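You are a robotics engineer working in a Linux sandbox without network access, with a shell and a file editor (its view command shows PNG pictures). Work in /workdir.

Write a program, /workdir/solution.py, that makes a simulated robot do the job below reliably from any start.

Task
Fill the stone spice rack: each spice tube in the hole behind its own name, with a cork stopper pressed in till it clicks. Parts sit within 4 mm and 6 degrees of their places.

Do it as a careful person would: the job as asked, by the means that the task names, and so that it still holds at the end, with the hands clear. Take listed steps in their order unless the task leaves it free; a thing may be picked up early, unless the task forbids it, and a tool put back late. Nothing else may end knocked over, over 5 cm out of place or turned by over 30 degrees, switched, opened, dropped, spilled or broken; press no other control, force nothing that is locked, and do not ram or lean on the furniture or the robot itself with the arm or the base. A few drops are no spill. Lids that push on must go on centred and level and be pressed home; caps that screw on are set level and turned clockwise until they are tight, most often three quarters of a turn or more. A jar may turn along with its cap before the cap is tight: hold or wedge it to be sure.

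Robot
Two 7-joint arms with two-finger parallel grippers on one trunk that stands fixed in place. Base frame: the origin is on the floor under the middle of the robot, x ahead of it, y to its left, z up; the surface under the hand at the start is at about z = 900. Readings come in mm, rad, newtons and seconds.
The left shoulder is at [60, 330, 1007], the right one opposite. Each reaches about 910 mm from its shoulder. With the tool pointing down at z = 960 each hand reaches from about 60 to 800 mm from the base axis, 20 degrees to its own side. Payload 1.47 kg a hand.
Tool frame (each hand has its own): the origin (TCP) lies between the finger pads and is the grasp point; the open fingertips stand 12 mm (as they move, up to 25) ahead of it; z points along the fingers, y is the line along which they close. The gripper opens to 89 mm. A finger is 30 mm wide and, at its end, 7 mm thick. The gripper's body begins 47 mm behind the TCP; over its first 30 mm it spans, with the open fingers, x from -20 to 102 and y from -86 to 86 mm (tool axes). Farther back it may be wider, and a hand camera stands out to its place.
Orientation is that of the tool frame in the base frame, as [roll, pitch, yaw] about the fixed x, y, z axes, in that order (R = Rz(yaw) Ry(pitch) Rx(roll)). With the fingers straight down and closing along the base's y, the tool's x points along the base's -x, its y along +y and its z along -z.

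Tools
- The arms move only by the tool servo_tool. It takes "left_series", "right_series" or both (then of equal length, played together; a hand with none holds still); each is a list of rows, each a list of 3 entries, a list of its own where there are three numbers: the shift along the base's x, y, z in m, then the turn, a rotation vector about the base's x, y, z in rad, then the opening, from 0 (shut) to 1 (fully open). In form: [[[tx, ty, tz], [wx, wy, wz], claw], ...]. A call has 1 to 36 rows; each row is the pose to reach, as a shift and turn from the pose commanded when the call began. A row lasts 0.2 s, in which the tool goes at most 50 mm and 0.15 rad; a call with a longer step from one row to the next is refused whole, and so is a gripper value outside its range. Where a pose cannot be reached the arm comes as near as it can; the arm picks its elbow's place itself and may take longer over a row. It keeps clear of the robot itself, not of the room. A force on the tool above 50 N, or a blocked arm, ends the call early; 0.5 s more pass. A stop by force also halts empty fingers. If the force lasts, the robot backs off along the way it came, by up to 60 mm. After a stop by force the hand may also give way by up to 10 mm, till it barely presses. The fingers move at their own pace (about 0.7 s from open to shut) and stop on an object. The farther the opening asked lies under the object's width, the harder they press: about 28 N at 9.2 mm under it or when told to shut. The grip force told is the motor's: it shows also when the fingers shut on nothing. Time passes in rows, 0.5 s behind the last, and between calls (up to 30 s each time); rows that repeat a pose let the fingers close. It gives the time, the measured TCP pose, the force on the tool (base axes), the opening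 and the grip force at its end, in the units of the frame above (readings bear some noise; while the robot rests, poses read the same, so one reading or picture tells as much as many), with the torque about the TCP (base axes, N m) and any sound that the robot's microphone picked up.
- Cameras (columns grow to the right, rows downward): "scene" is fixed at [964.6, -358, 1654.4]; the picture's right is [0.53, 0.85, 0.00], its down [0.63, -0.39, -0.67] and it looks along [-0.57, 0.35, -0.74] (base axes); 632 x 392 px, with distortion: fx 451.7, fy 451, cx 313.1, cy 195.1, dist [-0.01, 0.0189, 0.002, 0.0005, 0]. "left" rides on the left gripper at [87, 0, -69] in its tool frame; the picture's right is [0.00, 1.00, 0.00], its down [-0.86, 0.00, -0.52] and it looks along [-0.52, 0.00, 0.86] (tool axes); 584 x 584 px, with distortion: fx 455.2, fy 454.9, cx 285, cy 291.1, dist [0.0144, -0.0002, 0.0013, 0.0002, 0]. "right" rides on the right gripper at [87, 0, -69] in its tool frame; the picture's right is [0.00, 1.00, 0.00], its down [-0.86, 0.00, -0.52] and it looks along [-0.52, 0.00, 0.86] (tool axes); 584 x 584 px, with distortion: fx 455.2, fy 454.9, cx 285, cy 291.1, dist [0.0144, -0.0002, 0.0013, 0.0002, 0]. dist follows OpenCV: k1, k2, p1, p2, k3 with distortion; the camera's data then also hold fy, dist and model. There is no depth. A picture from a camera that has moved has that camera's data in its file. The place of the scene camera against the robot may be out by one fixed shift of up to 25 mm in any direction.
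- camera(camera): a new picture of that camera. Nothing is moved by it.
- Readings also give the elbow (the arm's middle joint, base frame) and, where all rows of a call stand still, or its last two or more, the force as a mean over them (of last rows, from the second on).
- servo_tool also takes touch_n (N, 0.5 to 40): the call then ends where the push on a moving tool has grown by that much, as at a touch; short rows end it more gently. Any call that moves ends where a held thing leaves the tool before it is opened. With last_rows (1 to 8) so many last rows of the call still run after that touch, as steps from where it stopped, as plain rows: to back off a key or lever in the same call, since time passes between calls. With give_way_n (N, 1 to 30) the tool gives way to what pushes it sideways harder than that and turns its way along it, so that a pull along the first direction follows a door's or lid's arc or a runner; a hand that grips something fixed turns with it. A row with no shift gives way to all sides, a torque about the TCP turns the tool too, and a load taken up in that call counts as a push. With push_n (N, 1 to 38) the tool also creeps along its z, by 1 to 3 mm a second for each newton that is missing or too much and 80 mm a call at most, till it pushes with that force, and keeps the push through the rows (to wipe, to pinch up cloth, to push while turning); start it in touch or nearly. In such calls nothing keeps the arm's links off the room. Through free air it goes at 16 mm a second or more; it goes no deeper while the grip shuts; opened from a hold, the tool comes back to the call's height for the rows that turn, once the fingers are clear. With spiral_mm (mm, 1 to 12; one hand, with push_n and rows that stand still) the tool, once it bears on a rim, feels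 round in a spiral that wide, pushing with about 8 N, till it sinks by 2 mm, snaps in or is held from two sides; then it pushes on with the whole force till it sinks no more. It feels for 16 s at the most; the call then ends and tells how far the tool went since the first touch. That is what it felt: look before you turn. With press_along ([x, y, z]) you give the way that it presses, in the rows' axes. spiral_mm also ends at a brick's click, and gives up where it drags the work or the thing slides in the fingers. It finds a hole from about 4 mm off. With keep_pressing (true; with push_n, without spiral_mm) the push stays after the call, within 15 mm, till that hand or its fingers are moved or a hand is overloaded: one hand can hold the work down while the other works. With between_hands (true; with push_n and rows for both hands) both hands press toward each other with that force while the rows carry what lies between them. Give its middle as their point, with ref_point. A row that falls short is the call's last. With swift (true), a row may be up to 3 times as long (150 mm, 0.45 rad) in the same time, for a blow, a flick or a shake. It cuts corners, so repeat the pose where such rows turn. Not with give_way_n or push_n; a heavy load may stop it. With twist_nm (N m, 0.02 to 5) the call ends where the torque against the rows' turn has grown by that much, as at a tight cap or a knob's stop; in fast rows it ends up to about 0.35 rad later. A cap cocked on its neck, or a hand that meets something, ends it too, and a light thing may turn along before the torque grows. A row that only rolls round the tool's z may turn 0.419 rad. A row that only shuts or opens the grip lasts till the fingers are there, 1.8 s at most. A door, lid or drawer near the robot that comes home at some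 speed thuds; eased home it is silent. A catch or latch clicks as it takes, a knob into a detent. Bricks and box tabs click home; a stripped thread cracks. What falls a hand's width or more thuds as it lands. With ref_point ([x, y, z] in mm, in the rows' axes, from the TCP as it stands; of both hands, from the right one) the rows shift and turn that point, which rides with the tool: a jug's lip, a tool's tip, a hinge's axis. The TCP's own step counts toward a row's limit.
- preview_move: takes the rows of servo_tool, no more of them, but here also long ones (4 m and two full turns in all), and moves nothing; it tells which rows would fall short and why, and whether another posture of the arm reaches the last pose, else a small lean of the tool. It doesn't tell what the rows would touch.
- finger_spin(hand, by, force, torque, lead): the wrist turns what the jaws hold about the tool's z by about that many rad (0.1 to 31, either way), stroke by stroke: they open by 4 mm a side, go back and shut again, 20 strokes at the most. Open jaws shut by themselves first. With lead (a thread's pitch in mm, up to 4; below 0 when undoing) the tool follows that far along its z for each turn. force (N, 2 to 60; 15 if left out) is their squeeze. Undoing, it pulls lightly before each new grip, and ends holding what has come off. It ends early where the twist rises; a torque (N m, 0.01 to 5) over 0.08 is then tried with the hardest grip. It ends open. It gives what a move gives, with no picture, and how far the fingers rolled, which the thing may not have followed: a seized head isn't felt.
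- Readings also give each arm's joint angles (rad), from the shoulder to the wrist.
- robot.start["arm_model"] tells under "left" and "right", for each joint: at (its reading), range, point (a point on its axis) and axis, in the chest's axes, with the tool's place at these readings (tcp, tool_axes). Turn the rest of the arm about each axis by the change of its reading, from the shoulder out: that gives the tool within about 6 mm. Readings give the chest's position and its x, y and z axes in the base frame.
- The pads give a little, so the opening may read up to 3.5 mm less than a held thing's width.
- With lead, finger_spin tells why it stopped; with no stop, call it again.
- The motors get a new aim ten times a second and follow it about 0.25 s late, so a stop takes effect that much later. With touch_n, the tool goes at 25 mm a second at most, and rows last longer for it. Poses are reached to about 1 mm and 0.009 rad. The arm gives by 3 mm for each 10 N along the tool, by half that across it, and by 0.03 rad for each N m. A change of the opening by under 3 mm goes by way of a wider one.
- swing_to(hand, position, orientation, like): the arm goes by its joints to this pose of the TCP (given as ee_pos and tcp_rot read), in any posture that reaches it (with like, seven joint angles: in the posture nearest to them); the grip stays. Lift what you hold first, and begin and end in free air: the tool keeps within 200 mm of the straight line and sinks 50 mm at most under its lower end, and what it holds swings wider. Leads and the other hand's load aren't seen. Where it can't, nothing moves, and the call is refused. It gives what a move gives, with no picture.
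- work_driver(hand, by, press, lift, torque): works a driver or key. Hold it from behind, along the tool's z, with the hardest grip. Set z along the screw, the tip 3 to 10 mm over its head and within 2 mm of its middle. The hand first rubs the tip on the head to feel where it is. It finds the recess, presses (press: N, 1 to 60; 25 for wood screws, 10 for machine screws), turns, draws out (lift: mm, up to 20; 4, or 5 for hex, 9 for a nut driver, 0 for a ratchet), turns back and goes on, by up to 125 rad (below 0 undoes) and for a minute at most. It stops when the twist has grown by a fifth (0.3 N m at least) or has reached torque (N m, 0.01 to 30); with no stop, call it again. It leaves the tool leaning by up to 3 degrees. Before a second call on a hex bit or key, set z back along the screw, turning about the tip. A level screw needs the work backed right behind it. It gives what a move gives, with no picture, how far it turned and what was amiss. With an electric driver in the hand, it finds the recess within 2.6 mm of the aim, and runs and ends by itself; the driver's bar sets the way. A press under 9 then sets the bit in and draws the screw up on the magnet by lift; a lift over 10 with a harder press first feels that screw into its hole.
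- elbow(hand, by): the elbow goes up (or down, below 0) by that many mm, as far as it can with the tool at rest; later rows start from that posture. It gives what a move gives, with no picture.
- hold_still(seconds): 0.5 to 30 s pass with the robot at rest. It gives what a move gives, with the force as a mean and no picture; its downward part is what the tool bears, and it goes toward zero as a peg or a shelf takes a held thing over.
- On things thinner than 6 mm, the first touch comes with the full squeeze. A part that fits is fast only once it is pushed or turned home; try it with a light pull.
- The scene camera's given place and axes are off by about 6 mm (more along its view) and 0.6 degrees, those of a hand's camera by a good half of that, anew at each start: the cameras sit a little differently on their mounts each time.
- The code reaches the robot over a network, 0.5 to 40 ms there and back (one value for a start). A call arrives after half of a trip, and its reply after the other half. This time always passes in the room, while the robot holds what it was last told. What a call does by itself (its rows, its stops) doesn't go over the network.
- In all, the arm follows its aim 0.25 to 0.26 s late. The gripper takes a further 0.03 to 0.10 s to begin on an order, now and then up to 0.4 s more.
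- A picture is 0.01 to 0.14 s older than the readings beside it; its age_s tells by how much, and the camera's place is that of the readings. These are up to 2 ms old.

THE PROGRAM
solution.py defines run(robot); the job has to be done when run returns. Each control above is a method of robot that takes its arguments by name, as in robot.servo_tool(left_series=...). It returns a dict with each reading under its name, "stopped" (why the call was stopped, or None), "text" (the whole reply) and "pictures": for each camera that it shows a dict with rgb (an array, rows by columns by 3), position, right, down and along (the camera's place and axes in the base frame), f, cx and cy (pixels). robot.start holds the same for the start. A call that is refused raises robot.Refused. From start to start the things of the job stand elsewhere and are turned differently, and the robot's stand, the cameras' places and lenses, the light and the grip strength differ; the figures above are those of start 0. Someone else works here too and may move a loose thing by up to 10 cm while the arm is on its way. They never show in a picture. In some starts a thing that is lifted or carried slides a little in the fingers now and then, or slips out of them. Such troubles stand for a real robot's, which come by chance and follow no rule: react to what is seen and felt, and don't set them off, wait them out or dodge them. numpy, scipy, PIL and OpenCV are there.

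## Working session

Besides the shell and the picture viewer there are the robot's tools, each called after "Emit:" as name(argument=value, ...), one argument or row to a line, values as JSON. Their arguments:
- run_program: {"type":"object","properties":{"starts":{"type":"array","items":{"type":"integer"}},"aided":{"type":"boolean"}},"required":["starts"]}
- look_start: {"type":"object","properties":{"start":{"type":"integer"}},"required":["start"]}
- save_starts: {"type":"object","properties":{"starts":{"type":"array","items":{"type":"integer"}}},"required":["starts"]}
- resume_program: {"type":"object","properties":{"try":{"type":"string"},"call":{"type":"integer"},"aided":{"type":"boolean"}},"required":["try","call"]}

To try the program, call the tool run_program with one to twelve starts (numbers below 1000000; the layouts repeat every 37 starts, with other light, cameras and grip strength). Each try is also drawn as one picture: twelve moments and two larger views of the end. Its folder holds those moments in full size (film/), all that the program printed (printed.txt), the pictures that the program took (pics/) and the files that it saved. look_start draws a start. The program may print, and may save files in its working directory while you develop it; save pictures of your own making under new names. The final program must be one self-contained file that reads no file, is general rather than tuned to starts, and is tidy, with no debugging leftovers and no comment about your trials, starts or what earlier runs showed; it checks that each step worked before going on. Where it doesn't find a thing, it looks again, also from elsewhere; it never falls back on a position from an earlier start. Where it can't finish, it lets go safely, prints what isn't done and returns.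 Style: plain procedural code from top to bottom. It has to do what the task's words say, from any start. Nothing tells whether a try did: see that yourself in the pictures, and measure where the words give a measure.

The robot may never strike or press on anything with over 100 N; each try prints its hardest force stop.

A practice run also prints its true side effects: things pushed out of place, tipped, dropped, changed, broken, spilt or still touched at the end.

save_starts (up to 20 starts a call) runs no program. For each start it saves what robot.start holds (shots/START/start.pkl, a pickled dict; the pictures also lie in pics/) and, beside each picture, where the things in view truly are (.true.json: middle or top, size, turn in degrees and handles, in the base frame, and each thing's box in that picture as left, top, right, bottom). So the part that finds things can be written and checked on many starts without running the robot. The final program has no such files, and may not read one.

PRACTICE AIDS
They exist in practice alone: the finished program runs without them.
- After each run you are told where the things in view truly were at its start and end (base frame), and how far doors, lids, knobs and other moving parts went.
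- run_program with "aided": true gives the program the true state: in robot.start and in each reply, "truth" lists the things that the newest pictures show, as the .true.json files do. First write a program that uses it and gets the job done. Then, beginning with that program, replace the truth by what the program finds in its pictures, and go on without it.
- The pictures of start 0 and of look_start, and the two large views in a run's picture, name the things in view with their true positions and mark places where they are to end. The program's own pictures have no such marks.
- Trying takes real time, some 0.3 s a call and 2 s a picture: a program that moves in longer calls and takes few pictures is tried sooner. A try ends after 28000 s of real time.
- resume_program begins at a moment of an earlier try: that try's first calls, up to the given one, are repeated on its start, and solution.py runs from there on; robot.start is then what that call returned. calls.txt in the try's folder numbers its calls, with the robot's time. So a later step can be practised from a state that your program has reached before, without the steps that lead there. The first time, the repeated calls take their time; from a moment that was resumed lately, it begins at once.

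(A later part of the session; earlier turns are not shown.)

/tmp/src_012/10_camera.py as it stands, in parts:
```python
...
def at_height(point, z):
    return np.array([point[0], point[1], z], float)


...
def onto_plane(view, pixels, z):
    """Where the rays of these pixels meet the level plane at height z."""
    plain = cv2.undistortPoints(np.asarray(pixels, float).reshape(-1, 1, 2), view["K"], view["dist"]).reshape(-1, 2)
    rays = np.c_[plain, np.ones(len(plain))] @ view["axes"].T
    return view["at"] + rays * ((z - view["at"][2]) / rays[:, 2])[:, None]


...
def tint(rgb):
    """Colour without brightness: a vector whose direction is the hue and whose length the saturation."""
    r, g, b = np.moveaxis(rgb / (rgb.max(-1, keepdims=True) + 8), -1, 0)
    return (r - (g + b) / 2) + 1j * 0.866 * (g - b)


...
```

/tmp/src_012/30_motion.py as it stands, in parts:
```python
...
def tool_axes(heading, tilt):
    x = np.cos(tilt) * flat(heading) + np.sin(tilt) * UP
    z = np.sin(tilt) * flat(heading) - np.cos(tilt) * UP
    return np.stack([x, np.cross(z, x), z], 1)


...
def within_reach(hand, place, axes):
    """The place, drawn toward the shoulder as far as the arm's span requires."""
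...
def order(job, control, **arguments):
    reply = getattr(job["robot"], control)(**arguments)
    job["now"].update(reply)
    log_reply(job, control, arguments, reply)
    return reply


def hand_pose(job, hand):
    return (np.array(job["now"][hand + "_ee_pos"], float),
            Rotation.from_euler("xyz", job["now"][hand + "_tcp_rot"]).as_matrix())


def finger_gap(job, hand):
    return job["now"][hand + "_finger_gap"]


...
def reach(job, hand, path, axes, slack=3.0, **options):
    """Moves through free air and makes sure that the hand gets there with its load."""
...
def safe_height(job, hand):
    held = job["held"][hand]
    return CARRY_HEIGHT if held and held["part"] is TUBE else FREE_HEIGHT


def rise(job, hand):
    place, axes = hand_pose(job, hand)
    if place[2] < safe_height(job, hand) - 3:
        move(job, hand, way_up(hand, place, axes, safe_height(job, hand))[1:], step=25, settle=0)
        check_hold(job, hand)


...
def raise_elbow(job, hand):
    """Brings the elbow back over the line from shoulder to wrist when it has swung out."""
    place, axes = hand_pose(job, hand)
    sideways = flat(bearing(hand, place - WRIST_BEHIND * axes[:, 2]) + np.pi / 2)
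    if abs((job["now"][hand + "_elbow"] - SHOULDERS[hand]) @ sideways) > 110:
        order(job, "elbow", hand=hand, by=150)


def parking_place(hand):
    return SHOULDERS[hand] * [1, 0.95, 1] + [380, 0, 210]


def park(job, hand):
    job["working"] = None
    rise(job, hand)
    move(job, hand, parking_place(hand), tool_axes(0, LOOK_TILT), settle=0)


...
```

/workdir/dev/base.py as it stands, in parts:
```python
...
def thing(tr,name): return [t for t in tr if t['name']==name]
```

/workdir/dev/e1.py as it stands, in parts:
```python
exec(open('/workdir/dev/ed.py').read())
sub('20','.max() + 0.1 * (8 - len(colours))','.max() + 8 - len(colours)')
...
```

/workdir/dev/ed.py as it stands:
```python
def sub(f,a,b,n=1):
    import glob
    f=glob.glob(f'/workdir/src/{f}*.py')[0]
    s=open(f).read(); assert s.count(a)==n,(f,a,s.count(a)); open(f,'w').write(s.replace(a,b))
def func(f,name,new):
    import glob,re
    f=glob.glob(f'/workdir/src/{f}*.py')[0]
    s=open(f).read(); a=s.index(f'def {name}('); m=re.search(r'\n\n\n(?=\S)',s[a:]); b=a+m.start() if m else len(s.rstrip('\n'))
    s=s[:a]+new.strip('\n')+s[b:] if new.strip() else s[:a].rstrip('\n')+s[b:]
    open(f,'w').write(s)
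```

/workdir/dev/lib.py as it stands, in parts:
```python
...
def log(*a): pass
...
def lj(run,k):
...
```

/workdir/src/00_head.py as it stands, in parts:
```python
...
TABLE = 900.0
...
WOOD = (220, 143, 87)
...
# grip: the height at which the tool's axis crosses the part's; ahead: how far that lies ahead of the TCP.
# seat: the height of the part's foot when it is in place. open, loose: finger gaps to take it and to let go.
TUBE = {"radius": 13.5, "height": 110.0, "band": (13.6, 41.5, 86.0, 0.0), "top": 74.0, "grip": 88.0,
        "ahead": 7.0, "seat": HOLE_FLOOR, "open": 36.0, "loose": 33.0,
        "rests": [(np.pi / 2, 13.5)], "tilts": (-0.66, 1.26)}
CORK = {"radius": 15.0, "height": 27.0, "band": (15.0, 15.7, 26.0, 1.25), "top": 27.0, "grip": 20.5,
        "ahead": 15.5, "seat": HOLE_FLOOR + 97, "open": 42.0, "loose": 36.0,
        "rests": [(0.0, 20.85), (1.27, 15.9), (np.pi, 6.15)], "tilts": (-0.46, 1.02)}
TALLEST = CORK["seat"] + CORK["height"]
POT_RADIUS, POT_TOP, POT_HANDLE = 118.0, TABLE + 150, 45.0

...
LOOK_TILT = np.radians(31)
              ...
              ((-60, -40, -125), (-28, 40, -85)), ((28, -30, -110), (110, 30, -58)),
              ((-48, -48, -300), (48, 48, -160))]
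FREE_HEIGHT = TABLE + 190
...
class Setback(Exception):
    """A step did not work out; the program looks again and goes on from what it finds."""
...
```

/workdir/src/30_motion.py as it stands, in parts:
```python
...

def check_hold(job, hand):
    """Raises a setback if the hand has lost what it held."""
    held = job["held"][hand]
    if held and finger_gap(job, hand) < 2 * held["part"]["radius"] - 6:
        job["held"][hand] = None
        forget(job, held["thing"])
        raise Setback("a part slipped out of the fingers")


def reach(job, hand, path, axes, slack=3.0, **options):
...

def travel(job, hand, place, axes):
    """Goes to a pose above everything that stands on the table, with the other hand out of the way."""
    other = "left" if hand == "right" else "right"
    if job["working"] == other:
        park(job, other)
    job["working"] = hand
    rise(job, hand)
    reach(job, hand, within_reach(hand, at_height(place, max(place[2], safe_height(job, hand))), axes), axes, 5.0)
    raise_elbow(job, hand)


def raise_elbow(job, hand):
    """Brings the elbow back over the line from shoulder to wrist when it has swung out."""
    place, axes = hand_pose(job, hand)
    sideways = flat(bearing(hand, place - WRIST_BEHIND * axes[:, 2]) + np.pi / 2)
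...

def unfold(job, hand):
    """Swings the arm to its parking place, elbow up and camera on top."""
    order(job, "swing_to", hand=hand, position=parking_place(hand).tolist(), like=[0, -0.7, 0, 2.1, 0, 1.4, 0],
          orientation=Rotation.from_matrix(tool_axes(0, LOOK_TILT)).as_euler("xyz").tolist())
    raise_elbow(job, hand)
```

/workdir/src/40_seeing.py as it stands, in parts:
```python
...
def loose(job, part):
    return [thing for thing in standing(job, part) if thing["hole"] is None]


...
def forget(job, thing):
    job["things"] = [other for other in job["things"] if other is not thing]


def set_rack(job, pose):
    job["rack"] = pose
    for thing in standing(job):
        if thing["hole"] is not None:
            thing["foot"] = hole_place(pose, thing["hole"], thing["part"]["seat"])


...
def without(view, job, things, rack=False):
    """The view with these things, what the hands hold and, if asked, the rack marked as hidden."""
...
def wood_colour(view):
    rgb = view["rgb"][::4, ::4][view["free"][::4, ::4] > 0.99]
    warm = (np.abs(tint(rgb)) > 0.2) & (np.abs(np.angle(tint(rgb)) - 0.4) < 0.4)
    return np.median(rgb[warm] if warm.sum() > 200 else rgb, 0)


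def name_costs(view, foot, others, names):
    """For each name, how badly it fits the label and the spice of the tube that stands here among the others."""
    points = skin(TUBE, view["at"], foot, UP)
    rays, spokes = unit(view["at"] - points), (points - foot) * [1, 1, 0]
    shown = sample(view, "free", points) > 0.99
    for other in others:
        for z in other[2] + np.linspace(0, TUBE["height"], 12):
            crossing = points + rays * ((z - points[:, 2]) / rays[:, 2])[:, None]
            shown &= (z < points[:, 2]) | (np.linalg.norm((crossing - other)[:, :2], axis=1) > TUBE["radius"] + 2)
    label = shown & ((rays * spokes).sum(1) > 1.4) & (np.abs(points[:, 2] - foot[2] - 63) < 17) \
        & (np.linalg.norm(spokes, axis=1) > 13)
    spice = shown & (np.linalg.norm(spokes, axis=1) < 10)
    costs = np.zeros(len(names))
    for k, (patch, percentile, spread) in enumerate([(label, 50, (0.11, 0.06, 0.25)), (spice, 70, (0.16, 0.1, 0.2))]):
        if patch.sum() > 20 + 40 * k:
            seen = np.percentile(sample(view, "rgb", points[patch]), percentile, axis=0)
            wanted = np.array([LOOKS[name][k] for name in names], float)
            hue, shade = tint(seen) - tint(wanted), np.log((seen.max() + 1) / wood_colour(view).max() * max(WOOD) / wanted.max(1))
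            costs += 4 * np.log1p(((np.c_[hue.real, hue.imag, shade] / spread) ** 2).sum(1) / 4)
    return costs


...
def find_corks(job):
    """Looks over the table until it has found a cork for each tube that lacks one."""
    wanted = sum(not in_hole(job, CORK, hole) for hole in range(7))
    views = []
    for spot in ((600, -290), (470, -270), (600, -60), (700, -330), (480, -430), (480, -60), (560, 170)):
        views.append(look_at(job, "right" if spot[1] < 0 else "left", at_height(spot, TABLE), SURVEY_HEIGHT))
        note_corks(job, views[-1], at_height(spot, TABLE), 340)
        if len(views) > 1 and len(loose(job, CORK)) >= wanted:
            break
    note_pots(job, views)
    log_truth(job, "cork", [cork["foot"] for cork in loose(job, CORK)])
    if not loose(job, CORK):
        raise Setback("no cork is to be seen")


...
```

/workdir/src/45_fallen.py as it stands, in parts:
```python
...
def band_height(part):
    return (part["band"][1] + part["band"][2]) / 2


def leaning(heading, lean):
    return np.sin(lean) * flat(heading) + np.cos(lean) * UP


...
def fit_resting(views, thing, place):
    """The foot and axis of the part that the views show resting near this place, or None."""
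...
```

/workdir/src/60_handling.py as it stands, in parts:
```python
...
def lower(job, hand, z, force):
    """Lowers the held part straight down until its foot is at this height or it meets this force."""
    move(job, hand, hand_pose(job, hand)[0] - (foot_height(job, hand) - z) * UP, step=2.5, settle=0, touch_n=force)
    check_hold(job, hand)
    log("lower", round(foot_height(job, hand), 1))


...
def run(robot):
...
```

```bash
cd /workdir && cat dev/build.py dev/devlog.py dev/ed.py dev/lib.py dev/dropexp.py; ls runs; ls dev; cat dev/t24.py dev/t21.py
```

```text
import sys,glob,re
src='\n\n'.join(open(f).read().rstrip('\n')+'\n' for f in sorted(glob.glob('/workdir/src/*.py')))
if 'final' in sys.argv:
    src='\n'.join(l for l in src.split('\n') if not re.match(r'\s*log(_\w+)?\(',l)).replace(' + DEV_MISS()','')
else:
    src+=open('/workdir/dev/devlog.py').read()+'\n'.join(a for a in sys.argv[1:] if '=' in a)+'\n'
compile(src,'solution.py','exec'); open('/workdir/solution.py','w').write(src); print(src.count('\n'),'lines')


import pickle as _pk, time as _tm
np.set_printoptions(suppress=True, precision=2, linewidth=220, legacy="1.25")
_LOG = open("log.txt", "w"); _N = {"pic": 0, "call": 0, "truth": {}}
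_RNG = np.random.default_rng(5)
def log(*a): print(*a, file=_LOG, flush=True)
def _truth(r):
    if r.get("truth"): _N["truth"] = r["truth"]
def log_reply(job, control, arguments, r):
    _N["call"] += 1
    hand = arguments.get("hand") or ("left" if "left_series" in arguments else "right")
    p, R = hand_pose(job, hand)
    ex = [l for l in r["text"].split("\n") if not l.startswith(("left_", "right_", "chest", "time_s", "left joints", "right joints"))]
    opt = {k: v for k, v in arguments.items() if k in ("touch_n", "push_n", "by")}
    log(f"  #{_N['call']} t{r['time_s']} {control[:5]} {hand[0]}", opt or "", p, np.degrees(attitude(R)).round(1), "F", r[hand + "_ft_force"], "g", r[hand + "_finger_gap"],
        "el", np.round(r[hand + "_elbow"]).astype(int), "q", np.round(r[hand + "_joint angles"], 1), ex or "")
def log_picture(job, hand, picture):
    _N["pic"] += 1; _N["call"] += 1
    _pk.dump({k: v for k, v in job.items() if k != "robot"} | {"hand": hand, "pic": {k: v for k, v in picture.items() if k != "rgb"}, "now": {k: v for k, v in job["now"].items() if k != "pictures"}, "truth": _N["truth"]}, open(f"j{_N['pic']:03d}.pkl", "wb"))
    log("  PIC", _N["pic"], hand, "cpu", round(_tm.process_time()))
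def log_truth(job, name, places, more=""):
    T = [t for t in _N["truth"] if (name in t["name"])]
    if not T: return
    if name == "rack": log("TRUTH rack", places[:2] - T[0]["centre"][:2], round(np.degrees(wrap(places[2] - np.radians(T[0]["yaw"]))), 1)); return
    for p in np.reshape(places, (-1, 3)):
        t = min(T, key=lambda t: np.linalg.norm(p[:2] - t["centre"][:2])); log("TRUTH", name, p, p[:2] - t["centre"][:2], more)
def DEV_MISS():
    m = MISS * flat(_RNG.uniform(0, 7))
    if MISS: log("DEV_MISS", m)
    return m
MISS = 0
_run = run
def run(robot):
    cam = robot.camera
    def camera(**k):
        r = cam(**k); _truth(r); return r
    robot.camera = camera
    _run(robot)
def log_held(job, hand):
    f, a = held_pose(job, hand); part = job["held"][hand]["part"]; c = f + a * part["height"] / 2
    T = [t for t in _N["truth"] if t["name"].endswith(("tube", "stopper"))]
    if T:
        t = min(T, key=lambda t: np.linalg.norm(c - t["centre"])); e = t["centre"] - c
        log("TRUTH held", e, t["tilt"], "BIG" if np.abs(e).max() > 2.2 or t["tilt"] > 3 else "")

def log_setback(job, trouble):
    if "slipped" not in str(trouble): return
    hand = job["working"]; p = hand_pose(job, hand)[0]
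    job["robot"].hold_still(seconds=2)
    for d in ((0, 0), (60, -60)):
        try: look_at(job, hand, at_height(p[:2] + d, TABLE), SURVEY_HEIGHT)
        except Exception as e: log("dev", e)
    for t in _N["truth"]:
        if t["name"].endswith(("tube", "stopper")): log("DROP", p, t["name"], t["centre"], t["yaw"], t["tilt"])
def sub(f,a,b,n=1):
    import glob
    f=glob.glob(f'/workdir/src/{f}*.py')[0]
    s=open(f).read(); assert s.count(a)==n,(f,a,s.count(a)); open(f,'w').write(s.replace(a,b))
def func(f,name,new):
    import glob,re
    f=glob.glob(f'/workdir/src/{f}*.py')[0]
    s=open(f).read(); a=s.index(f'def {name}('); m=re.search(r'\n\n\n(?=\S)',s[a:]); b=a+m.start() if m else len(s.rstrip('\n'))
    s=s[:a]+new.strip('\n')+s[b:] if new.strip() else s[:a].rstrip('\n')+s[b:]
    open(f,'w').write(s)
import glob,pickle,json,time
for f in sorted(glob.glob('/workdir/src/*.py')): exec(compile(open(f).read(),f,'exec'))
np.set_printoptions(suppress=True,precision=2,linewidth=200)
def ld(run,n,mount=np.zeros(6)):
    r,st=pickle.load(open(f'/workdir/runs/{run}/{n}.pkl','rb')); cam=list(r['pictures'])[0]
    v=make_view(r['pictures'][cam],mount,st.get(cam+'_finger_gap')); v['truth']=r.get('truth',[]); v['st']=st; return v
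def tru(v,name): return [t for t in v['truth'] if name in t['name']]
def log(*a): pass
def log_truth(*a): pass
def lj(run,k):
    import os
    d=glob.glob(f'/workdir/runs/{run}*')[0]
    job=pickle.load(open(f'{d}/j{k:03d}.pkl','rb'))
    for t in job['things']: t['part']=TUBE if t['part']['height']>50 else CORK
    for h in job['held'].values():
        if h: h['part']=h['thing']['part']
    fs=sorted(f for f in glob.glob(f'{d}/pics/*.png') if not os.path.basename(f).startswith('000'))
    pic={**job['pic'],'rgb':cv2.imread(fs[k-1])[:,:,::-1]}; hand=job['hand']
    return job,hand,make_view(pic,job['mount'][hand],finger_gap(job,hand))
def draw(view,pts,box=None,size=560,col=(0,255,0),gain=1.0):
    im=np.clip(255*(view['rgb'][:,:,::-1]/255)**gain,0,255).astype(np.uint8); x,y,w=box or (292,292,584)
    im=cv2.resize(cv2.getRectSubPix(np.ascontiguousarray(im),(w,w),(x,y)),(size,size),interpolation=cv2.INTER_CUBIC)
    for p in (project(view,pts) if len(pts) else []):
        q=(p-[x,y])*size/w+(size-1)/2; cv2.circle(im,tuple(np.round(q*16).astype(int)),16,col,-1,cv2.LINE_AA,4)
    return im
def show(ims,k=3):
    ims=list(ims); k=min(k,len(ims))
    while len(ims)%k: ims.append(ims[0]*0)
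    cv2.imwrite('/workdir/dev/v.jpg',np.vstack([np.hstack(ims[i:i+k]) for i in range(0,len(ims),k)]),[1,92])

def _run(robot):
    job = {"robot": robot, "now": dict(robot.start), "working": None, "clicked": False,
           "gap": dict.fromkeys(SHOULDERS, FULL_GAP), "held": dict.fromkeys(SHOULDERS),
           "mount": dict.fromkeys(SHOULDERS, np.zeros(6)), "rack": None, "names": None, "things": [],
           "sockets": [], "pots": [], "extent": np.zeros((0, 2)), "balked": [], "surveyed": False, "unsure": False}
    for hand in ("right", "left"): unfold(job, hand)
    find_rack(job, "left")
    for hand in ("right", "left"): calibrate(job, hand)
    find_tubes(job); find_corks(job)
    rng = np.random.default_rng(int(robot.start["left_ee_pos"][0] * 10))
    spots = free_spots(job)
    for k, part in enumerate((CORK, CORK, CORK, CORK, CORK, TUBE, TUBE)):
        try:
            opts = [(taking_costs(job, h, t), h, t) for t in loose(job, part) for h in SHOULDERS]
            c, hand, thing = min(opts, key=lambda o: o[0].min())
            _, tilt, heading = best_carry(c, 0 * c)
            take(job, hand, thing, tilt, heading)
            p, R = hand_pose(job, hand)
            if part is TUBE:
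                s = spots[k - 5]; R = tool_axes(bearing(hand, s), tilt); travel(job, hand, s, R); p, R = hand_pose(job, hand)
            d = flat(rng.uniform(0, 7)) * rng.uniform(0, 25) + UP * rng.uniform(0, 20)
            rows = [[(d * (i + 1) / 1000).tolist(), [0, 0, 0], 0.0 if i < 1 else 0.5] for i in range(4)]
            order(job, "servo_tool", **{hand + "_series": rows})
            job["gap"][hand] = 44.5; job["held"][hand] = None; forget(job, thing); stay(job, hand); stay(job, hand)
            log("DROPPED", k, p)
        except (Setback, robot.Refused) as e: log("dev", e)
    for hand, spots in (("left", ((560, 170), (520, 0))), ("right", ((600, -290), (470, -270), (600, -60)))):
        job["gap"][hand] = 42
        for s in spots: look_at(job, hand, at_height(s, TABLE), SURVEY_HEIGHT); log("SURVEY")
    T = [t for t in _N["truth"] if t["name"].endswith(("tube", "stopper")) and t["tilt"] > 5 and t["centre"][2] > 890]
    for t in T:
        log("DROP", t["name"], t["centre"], t["yaw"], t["tilt"], t["size"])
        for h in (150, 190):
            try: look_at(job, "right", np.array(t["centre"], float), TABLE + h + 40, tilt=np.radians(31 if h == 150 else 10)); log("CLOSE")
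            except Exception as e: log("dev", e)
003_start0
004_start0
005_start0
006_start0
007_start0
007_start1
007_start18
007_start23
007_start27
007_start8
008_start0
009_start0
010_start0
011_start15
011_start18
011_start23
011_start8
012_start1
012_start2
012_start21
012_start22
012_start23
012_start3
012_start33
012_start35
012_start4
012_start5
012_start6
012_start7
013_start40
013_start46
013_start50
013_start57
base.py
build.py
colours.pkl
crop.py
devlog.py
dropexp.py
e1.py
ed.py
geo.py
lib.py
m_left_0.jpg
m_left_12.jpg
m_left_24.jpg
m_left_36.jpg
m_right_0.jpg
m_right_12.jpg
m_right_24.jpg
m_right_36.jpg
m_scene_0.jpg
m_scene_12.jpg
m_scene_24.jpg
m_scene_36.jpg
mont.py
mounts.pkl
sheet.py
t1.py
t10.py
t11.py
t12.py
t13.py
t14.py
t15.py
t16.py
t17.py
t18.py
t19.py
t2.py
t20.py
t21.py
t22.py
t23.py
t24.py
t25.py
t3.py
t4.py
t5.py
t6.py
t7.py
t8.py
t9.py
tr.py
v.jpg
v2.jpg
exec(open('/workdir/dev/lib.py').read())
cv2.setNumThreads(1)
from multiprocessing import Pool
def log(*a): LOG.append(a)
def one(run):
    global LOG
    n=len(glob.glob(f'/workdir/runs/{run}/j*.pkl')); out=[]
    J=[lj(run,k) for k in range(43,n+1)]
    for i in range(0,len(J),2):
        job,h,v=J[i]; mid=onto_plane(v,[[285,291]],914)[0]
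        for t in job['truth']:
            if not t['name'].endswith(('tube','stopper')) or np.linalg.norm(mid[:2]-t['centre'][:2])>75 or t['centre'][2]>920: continue
            th={'part':CORK} if 'cork' in t['name'] else {'part':TUBE,'name':t['name'][:-5]}
            for nv in (1,2):
                LOG=[]; vs=[without(x[2],job,[],rack=True) for x in J[i:i+nv]]
                fit_resting(vs,th,np.array(t['centre'],float)+[3,-4,0])
                L=sorted(LOG,key=lambda a:-a[1]-a[2]); b=L[0]; a=leaning(b[3][2],b[4]); c=b[3][:2]+a[:2]*(th['part']['height']/2-band_height(th['part']))
                riv=[x for x in L if x[4]!=b[4] or (0<x[4]<3 and abs(wrap(x[3][2]-b[3][2]))>0.4)]
                out.append(f"{run[9:]} {43+i} {t['name'][:8]:8} tilt {t['tilt']:3} views {nv} like {b[1]:.2f} share {b[2]:.2f} lean {np.degrees(b[4]):.0f} yaw {(np.degrees(b[3][2])-t['yaw'])%360 if 0<b[4]<3 else 0:.0f} err {np.linalg.norm(c-t['centre'][:2]):.1f} rival {riv[0][1]+riv[0][2] if riv else 0:.2f}")
    return out
for o in Pool(2).map(one,('013_start46','013_start50','013_start40','013_start57')): print('\n'.join(o))
exec(open('/workdir/dev/lib.py').read())
import sys
from multiprocessing import Pool
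cv2.setNumThreads(1)
def log(*a): global LAST; LAST=a
def one(a):
    run,k=a; R=[]
    job,h,v=lj(run,k); T=job['truth']
    job['things']=[o for o in job['things'] if o['part'] is TUBE or any(t['tilt']<5 and np.linalg.norm(o['foot'][:2]-t['centre'][:2])<5 for t in T)]
    mid=onto_plane(v,[[292,292]],TABLE)[0]
    things=[{'part':CORK}]+[{'part':TUBE,'name':nm} for nm in LABELS if all(t.get('name')!=nm for t in job['things'])]
    for th in things:
        spot_strays(job,v,th,mid)
        nm=th.get('name','cork'); TT=[t for t in T if t['name'].startswith(nm) and all(np.linalg.norm(o['foot'][:2]-t['centre'][:2])>5 for o in job['things']) and t['centre'][2]>890]
        got=[]
        for l,m,a in LAST[1]:
            c=m+a*(th['part']['height']/2-band_height(th['part']))
            t=min(TT,key=lambda t:np.linalg.norm(c[:2]-t['centre'][:2])) if TT else None
            if t and np.linalg.norm(c[:2]-t['centre'][:2])<12:
                got.append(id(t)); R.append(('hit',nm,t['tilt'],l,np.linalg.norm(c[:2]-t['centre'][:2]),round(np.degrees(np.arccos(a[2]))),(np.degrees(np.arctan2(a[1],a[0]))-t['yaw'])%360,run[9:],k))
            else: R.append(('false',nm,l,run[9:],k,m.round()))
        for t in TT:
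            if id(t) not in got and sample(v,'free',np.array(t['centre'],float)+15*flat_ring(8)).min()>0.99 and np.abs(mid[:2]-t['centre'][:2]).max()<260: R.append(('miss',nm,t['tilt'],run[9:],k))
    return R
jobs=[(run,k) for run in ('013_start40','013_start46','013_start50','013_start57') for k in range(38,len(glob.glob(f'/workdir/runs/{run}/j*.pkl'))+1) if k<43 or k%2]
R=sum(Pool(2).map(one,jobs),[])
for key in sorted({(r[1],r[2]) for r in R if r[0]=='hit'}):
    H=[r for r in R if r[0]=='hit' and r[1:3]==key]
    print(key,len(H),'like',np.percentile([r[3] for r in H],[0,25,50,100]),'err',np.percentile([r[4] for r in H],[50,75,100]),'wrong class',[(r[3],r[5],r[7],r[8]) for r in H if abs(r[5]-r[2])>20], 'yaw',sorted(round(r[6]) for r in H) if 5<key[1]<170 else '')
print('false',sorted([(float(r[2]),r[1],*r[3:5],r[5][:2].tolist()) for r in R if r[0]=='false' and r[2]>0.5],reverse=True)[:14])
print('miss',[r[1:] for r in R if r[0]=='miss'])
```

```bash
cd /workdir && rm -rf /tmp/src_013 && cp -r src /tmp/src_013 && cat > dev/e2.py <<'EOF'
exec(open('/workdir/dev/ed.py').read())
sub('00','''# seat: the height of the part's foot when it is in place. open, loose: finger gaps to take it and to let go.
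''','''# seat: the height of the part's foot when it is in place. open, loose: finger gaps to take it and to let go.
# pushes: the forces (N) with which it is pushed home, the gentlest first.
# rests: how it may lie after a fall, as the lean of its axis and the height of its band's middle.
# tilts: the range of the hand's tilt in which it can be stood on the table.
''')
sub('00','''"open": 36.0, "loose": 33.0,
''','''"open": 36.0, "loose": 33.0, "pushes": (7, 12),
''')
sub('00','''"open": 42.0, "loose": 36.0,
''','''"open": 42.0, "loose": 36.0, "pushes": (7, 12, 20),
''')
sub('00','''TALLEST = CORK["seat"] + CORK["height"]
''','')
sub('00','''((-48, -48, -300), (48, 48, -160))]''','''((-48, -48, -300), (48, 48, -160)), ((-122, -55, -292), (-48, 55, -202))]''')
func('30','check_hold','''
def check_hold(job, hand):
    """Raises a setback if the hand has lost what it held."""
    held = job["held"][hand]
    if held and finger_gap(job, hand) < 2 * held["part"]["radius"] - 6:
        held["thing"]["foot"] = hand_pose(job, hand)[0]
        job["held"][hand] = None
        lose(job, held["thing"], "a part slipped out of the fingers")
''')
func('30','travel','''
def travel(job, hand, place, axes):
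    """Goes to a pose above everything that stands on the table, with the other hand out of the way."""
    other = "left" if hand == "right" else "right"
    if job["working"] == other:
        park(job, other)
    if abs(job["now"][hand + "_joint angles"][0]) > 2 and not job["held"][hand]:
        park(job, hand)
        unfold(job, hand)
    job["working"] = hand
    rise(job, hand)
    reach(job, hand, within_reach(hand, at_height(place, max(place[2], safe_height(job, hand))), axes), axes, 5.0)
    raise_elbow(job, hand)
''')
func('30','unfold','''
def unfold(job, hand):
    """Swings the arm to its parking place, elbow up and camera on top."""
    try:
        order(job, "swing_to", hand=hand, position=parking_place(hand).tolist(), like=[0, -0.7, 0, 2.1, 0, 1.4, 0],
              orientation=Rotation.from_matrix(tool_axes(0, LOOK_TILT)).as_euler("xyz").tolist())
    except job["robot"].Refused:
        park(job, hand)
    raise_elbow(job, hand)
''')
sub('40','''def set_rack(job, pose):''','''def lose(job, thing, reason):
    """Raises a setback after which this part is searched for, in case it has fallen over."""
    forget(job, thing)
    job["astray"] = thing
    raise Setback(reason)


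def missing(job):
    """The parts whose place is not known, each with the place at which a search for it begins."""
    known = [thing.get("name") for thing in job["things"]]
    near = at_height(job["rack"], TABLE)
    return ([{"part": TUBE, "name": name, "foot": near} for name in job["names"] if name not in known]
            + [{"part": CORK, "foot": near} for _ in range(7 - known.count(None))])


def set_rack(job, pose):''')
sub('40','''    if not loose(job, CORK):
        raise Setback("no cork is to be seen")
''','')
sub('40','''            hue, shade = tint(seen) - tint(wanted), np.log((seen.max() + 1) / wood_colour(view).max() * max(WOOD) / wanted.max(1))
''','''            hue = tint(seen) - tint(wanted)
            shade = np.log((seen.max() + 1) / wood_colour(view).max() * max(WOOD) / wanted.max(1))
''')
EOF
python dev/e2.py; grep -n TALLEST src/*.py; python - <<'EOF'
exec(open('/workdir/dev/lib.py').read())
job,h,v=lj('013_start46',43)
print([ (t['name'],t['centre'],t['tilt']) for t in job['truth']])
EOF
```

```text
[('stone spice rack', [532.0, 34.0, 919.0], 0), ('cinnamon tube', [480.0, 314.0, 963.0], 0), ('cloves tube', [538.0, 295.0, 963.0], 0), ('star anise tube', [476.0, 362.0, 963.0], 0), ('cardamom tube', [551.0, -62.0, 914.0], 90), ('orange peel tube', [484.0, 267.0, 963.0], 0), ('allspice tube', [534.0, 343.0, 963.0], 0), ('ginger tube', [334.0, 153.0, 913.0], 90), ('cork stopper', [394.0, -113.0, 913.0], 180), ('cork stopper', [1505.0, 263.0, 914.0], 73), ('cork stopper', [458.0, -343.0, 913.0], 0), ('cork stopper', [512.0, -120.0, 914.0], 73), ('cork stopper', [490.0, -247.0, 914.0], 73), ('cork stopper', [615.0, -265.0, 913.0], 180), ('cork stopper', [586.0, -279.0, 913.0], 0), ('tube carrier', [508.0, 317.0, 915.0], 0)]
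```

```bash
cd /workdir && python - <<'EOF'
s=open('dev/t21.py').read()
s=s.replace("""        for l,m,a in LAST[1]:
""","""        for l,x,y,hd,ln,z in LAST[1]:
            m=np.array([x,y,z]); a=leaning(hd,ln)
""")
open('dev/t21.py','w').write(s)
EOF
time python dev/t21.py
```

```text
('cardamom', 0) 2 like [0.29 0.32 0.35 0.41] err [ 8.69  9.76 10.82] wrong class [(np.float64(0.4059007245638048), 90, '40', 38), (np.float64(0.29447414452308096), 90, '40', 42)] yaw 
('cardamom', 90) 13 like [0.6  0.64 0.71 0.77] err [2.23 3.86 5.07] wrong class [] yaw [93, 93, 93, 93, 273, 273, 273, 273, 273, 273, 273, 273, 273]
('cork', 0) 3 like [0.84 0.88 0.93 0.96] err [1.05 1.8  2.56] wrong class [] yaw 
('cork', 73) 18 like [0.56 0.81 0.86 0.92] err [ 3.01  4.39 11.74] wrong class [(np.float64(0.9190654326311778), 0, '46', 39), (np.float64(0.9032216127128154), 0, '46', 42), (np.float64(0.8920140718516858), 0, '46', 47)] yaw [65, 80, 80, 80, 80, 80, 80, 80, 101, 101, 112, 112, 116, 116, 116, 187, 202, 202]
('cork', 90) 1 like [0.84 0.84 0.84 0.84] err [2.04 2.04 2.04] wrong class [] yaw [263]
('cork', 180) 19 like [0.62 0.75 0.76 0.84] err [1.51 2.38 6.19] wrong class [(np.float64(0.7419881320969132), 73, '40', 38), (np.float64(0.7226502403030255), 73, '46', 39), (np.float64(0.757856506178699), 73, '46', 42), (np.float64(0.7525623850683468), 73, '46', 43), (np.float64(0.776222101629242), 73, '57', 38), (np.float64(0.7721654167017744), 73, '57', 39), (np.float64(0.6793033395391506), 73, '57', 43)] yaw 
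('ginger', 0) 4 like [0.21 0.23 0.29 0.37] err [4.64 5.39 7.45] wrong class [(np.float64(0.34695270881492357), 90, '57', 38), (np.float64(0.23914118011217075), 90, '57', 39), (np.float64(0.2108705668255124), 90, '57', 43), (np.float64(0.37444396730751256), 90, '57', 45)] yaw 
('ginger', 90) 8 like [0.34 0.47 0.52 0.61] err [1.21 1.74 4.76] wrong class [] yaw [92, 92, 92, 92, 92, 92, 92, 173]
('orange peel', 90) 5 like [0.49 0.54 0.58 0.61] err [3.98 5.63 8.97] wrong class [] yaw [81, 81, 96, 96, 182]
('star anise', 90) 13 like [0.39 0.47 0.55 0.78] err [ 1.56  2.14 11.45] wrong class [] yaw [78, 93, 93, 93, 93, 258, 273, 273, 273, 273, 273, 273, 273]
false [(0.9258589633588901, 'cork', '46', 49, [517.0, -117.0]), (0.910787930764406, 'cork', '46', 51, [488.0, -242.0]), (0.8792373765090705, 'cork', '57', 38, [640.0, 297.0]), (0.8328267616894462, 'cork', '57', 38, [695.0, 267.0]), (0.8257070148426753, 'cork', '50', 39, [535.0, 204.0]), (0.7937743992904607, 'cork', '46', 42, [616.0, -253.0]), (0.7848590544912473, 'cork', '50', 45, [729.0, -223.0]), (0.7611570651986939, 'cork', '46', 39, [611.0, -248.0]), (0.7526081041240981, 'cork', '50', 43, [756.0, -20.0]), (0.7511558193828984, 'cork', '57', 43, [553.0, -60.0]), (0.7507109722432588, 'cork', '46', 49, [609.0, -250.0]), (0.7343595211643998, 'cork', '50', 43, [626.0, 207.0]), (0.7319201664045383, 'cork', '57', 42, [772.0, -278.0]), (0.7210908688976203, 'cork', '46', 51, [666.0, -332.0])]
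miss [('cork', 180, '40', 42), ('cork', 180, '40', 43), ('cork', 180, '46', 40), ('cork', 180, '46', 41), ('cork', 180, '46', 42), ('ginger', 90, '46', 45), ('cork', 180, '46', 47), ('cork', 73, '46', 49), ('cork', 73, '46', 51), ('cork', 180, '46', 51), ('cork', 180, '46', 53), ('cork', 180, '50', 39), ('cork', 180, '50', 41), ('cork', 180, '50', 49), ('ginger', 90, '50', 51), ('cork', 180, '57', 41), ('cork', 180, '57', 43), ('cork', 180, '57', 47)]
real	2m29.028s
user	4m29.413s
sys	0m1.857s
```

```bash
cd /workdir && cat > dev/t26.py <<'EOF'
exec(open('/workdir/dev/lib.py').read())
cv2.setNumThreads(1)
from multiprocessing import Pool
def log(*a): LOG.append(a)
def one(run):
    global LOG
    n=len(glob.glob(f'/workdir/runs/{run}/j*.pkl')); out=[]
    J=[lj(run,k) for k in range(43,n+1)]
    for i in range(0,len(J),2):
        job,h,v=J[i]; mid=onto_plane(v,[[285,291]],914)[0]
        for t in job['truth']:
            if not t['name'].endswith(('tube',)) or np.linalg.norm(mid[:2]-t['centre'][:2])>75 or t['centre'][2]>920: continue
            th={'part':TUBE,'name':t['name'][:-5]}
            LOG=[]; vs=[without(x[2],job,[],rack=True) for x in J[i:i+2]]
            fit_resting(vs,th,np.array(t['centre'],float)+[3,-4,0])
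            out.append(f"{run[9:]} {43+i} {t['name']} {t['centre']} {t['yaw']}")
            for b in sorted(LOG,key=lambda a:-a[1]-a[2])[:10]:
                a=leaning(b[3][2],b[4]); c=b[3][:2]+a[:2]*(55-band_height(TUBE))
                out[-1]+=f"\n    like {b[1]:.2f} share {b[2]:.2f} yaw {(np.degrees(b[3][2])-t['yaw'])%360:.0f} err {np.linalg.norm(c-t['centre'][:2]):.1f}"
    return out
for o in Pool(2).map(one,('013_start46','013_start50','013_start40','013_start57')): print('\n'.join(o))
EOF
python dev/t26.py | awk '!s[$0]++' | head -90
```

```text
46 43 cardamom tube [551.0, -62.0, 914.0] 102.0
    like 0.75 share 0.49 yaw 270 err 1.1
    like 0.68 share 0.39 yaw 263 err 2.2
    like 0.66 share 0.40 yaw 93 err 3.9
    like 0.57 share 0.46 yaw 282 err 3.6
    like 0.49 share 0.36 yaw 76 err 5.1
    like 0.45 share 0.28 yaw 104 err 5.2
    like 0.36 share 0.33 yaw 240 err 4.3
    like 0.32 share 0.36 yaw 232 err 5.9
    like 0.32 share 0.35 yaw 299 err 10.4
    like 0.30 share 0.35 yaw 125 err 19.5
46 45 ginger tube [334.0, 153.0, 913.0] -128.0
    like 0.46 share 0.52 yaw 90 err 17.4
    like 0.46 share 0.51 yaw 93 err 16.6
    like 0.40 share 0.54 yaw 270 err 0.8
    like 0.37 share 0.56 yaw 266 err 1.1
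    like 0.35 share 0.44 yaw 145 err 13.0
    like 0.38 share 0.38 yaw 57 err 19.0
    like 0.39 share 0.36 yaw 106 err 17.3
    like 0.33 share 0.41 yaw 133 err 16.6
    like 0.42 share 0.30 yaw 75 err 17.7
    like 0.34 share 0.33 yaw 157 err 14.5
46 49 cardamom tube [551.0, -62.0, 914.0] 102.0
    like 0.78 share 0.35 yaw 271 err 2.7
    like 0.65 share 0.47 yaw 260 err 1.6
    like 0.66 share 0.35 yaw 94 err 3.8
    like 0.52 share 0.44 yaw 285 err 2.2
    like 0.41 share 0.41 yaw 73 err 3.7
    like 0.41 share 0.32 yaw 243 err 3.1
    like 0.49 share 0.23 yaw 104 err 4.2
    like 0.32 share 0.31 yaw 126 err 17.2
    like 0.32 share 0.29 yaw 296 err 10.3
    like 0.28 share 0.30 yaw 225 err 10.7
50 45 ginger tube [606.0, -95.0, 914.0] -92.0
    like 0.56 share 0.52 yaw 90 err 0.6
    like 0.48 share 0.54 yaw 270 err 16.8
    like 0.53 share 0.44 yaw 86 err 0.5
    like 0.41 share 0.40 yaw 263 err 16.3
    like 0.39 share 0.42 yaw 280 err 17.5
    like 0.36 share 0.39 yaw 105 err 1.7
    like 0.30 share 0.40 yaw 247 err 16.7
    like 0.26 share 0.41 yaw 63 err 6.0
    like 0.25 share 0.36 yaw 304 err 16.6
    like 0.27 share 0.19 yaw 359 err 1.2
40 43 star anise tube [553.0, -25.0, 914.0] 12.0
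    like 0.68 share 0.36 yaw 276 err 0.7
    like 0.68 share 0.33 yaw 264 err 4.1
    like 0.55 share 0.45 yaw 81 err 16.7
    like 0.59 share 0.37 yaw 90 err 16.0
    like 0.51 share 0.39 yaw 296 err 4.7
    like 0.55 share 0.35 yaw 99 err 17.0
    like 0.50 share 0.31 yaw 244 err 2.3
    like 0.47 share 0.34 yaw 305 err 5.9
    like 0.44 share 0.35 yaw 61 err 17.2
    like 0.45 share 0.32 yaw 123 err 16.2
40 45 star anise tube [553.0, -25.0, 914.0] 12.0
    like 0.60 share 0.56 yaw 89 err 16.1
    like 0.62 share 0.46 yaw 278 err 0.2
    like 0.67 share 0.41 yaw 264 err 0.8
    like 0.59 share 0.41 yaw 86 err 16.9
    like 0.54 share 0.42 yaw 100 err 17.2
    like 0.54 share 0.39 yaw 287 err 2.4
    like 0.45 share 0.43 yaw 307 err 8.1
    like 0.52 share 0.33 yaw 247 err 3.2
    like 0.49 share 0.34 yaw 71 err 16.3
    like 0.44 share 0.31 yaw 126 err 16.5
57 43 orange peel tube [467.0, -26.0, 913.0] 84.0
    like 0.59 share 0.42 yaw 81 err 1.2
    like 0.59 share 0.38 yaw 67 err 3.8
    like 0.54 share 0.43 yaw 265 err 17.9
    like 0.53 share 0.42 yaw 278 err 17.9
    like 0.57 share 0.36 yaw 98 err 4.1
    like 0.52 share 0.40 yaw 126 err 9.9
    like 0.54 share 0.35 yaw 246 err 18.7
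    like 0.53 share 0.34 yaw 112 err 8.4
    like 0.52 share 0.35 yaw 231 err 19.2
    like 0.53 share 0.32 yaw 47 err 6.1
```

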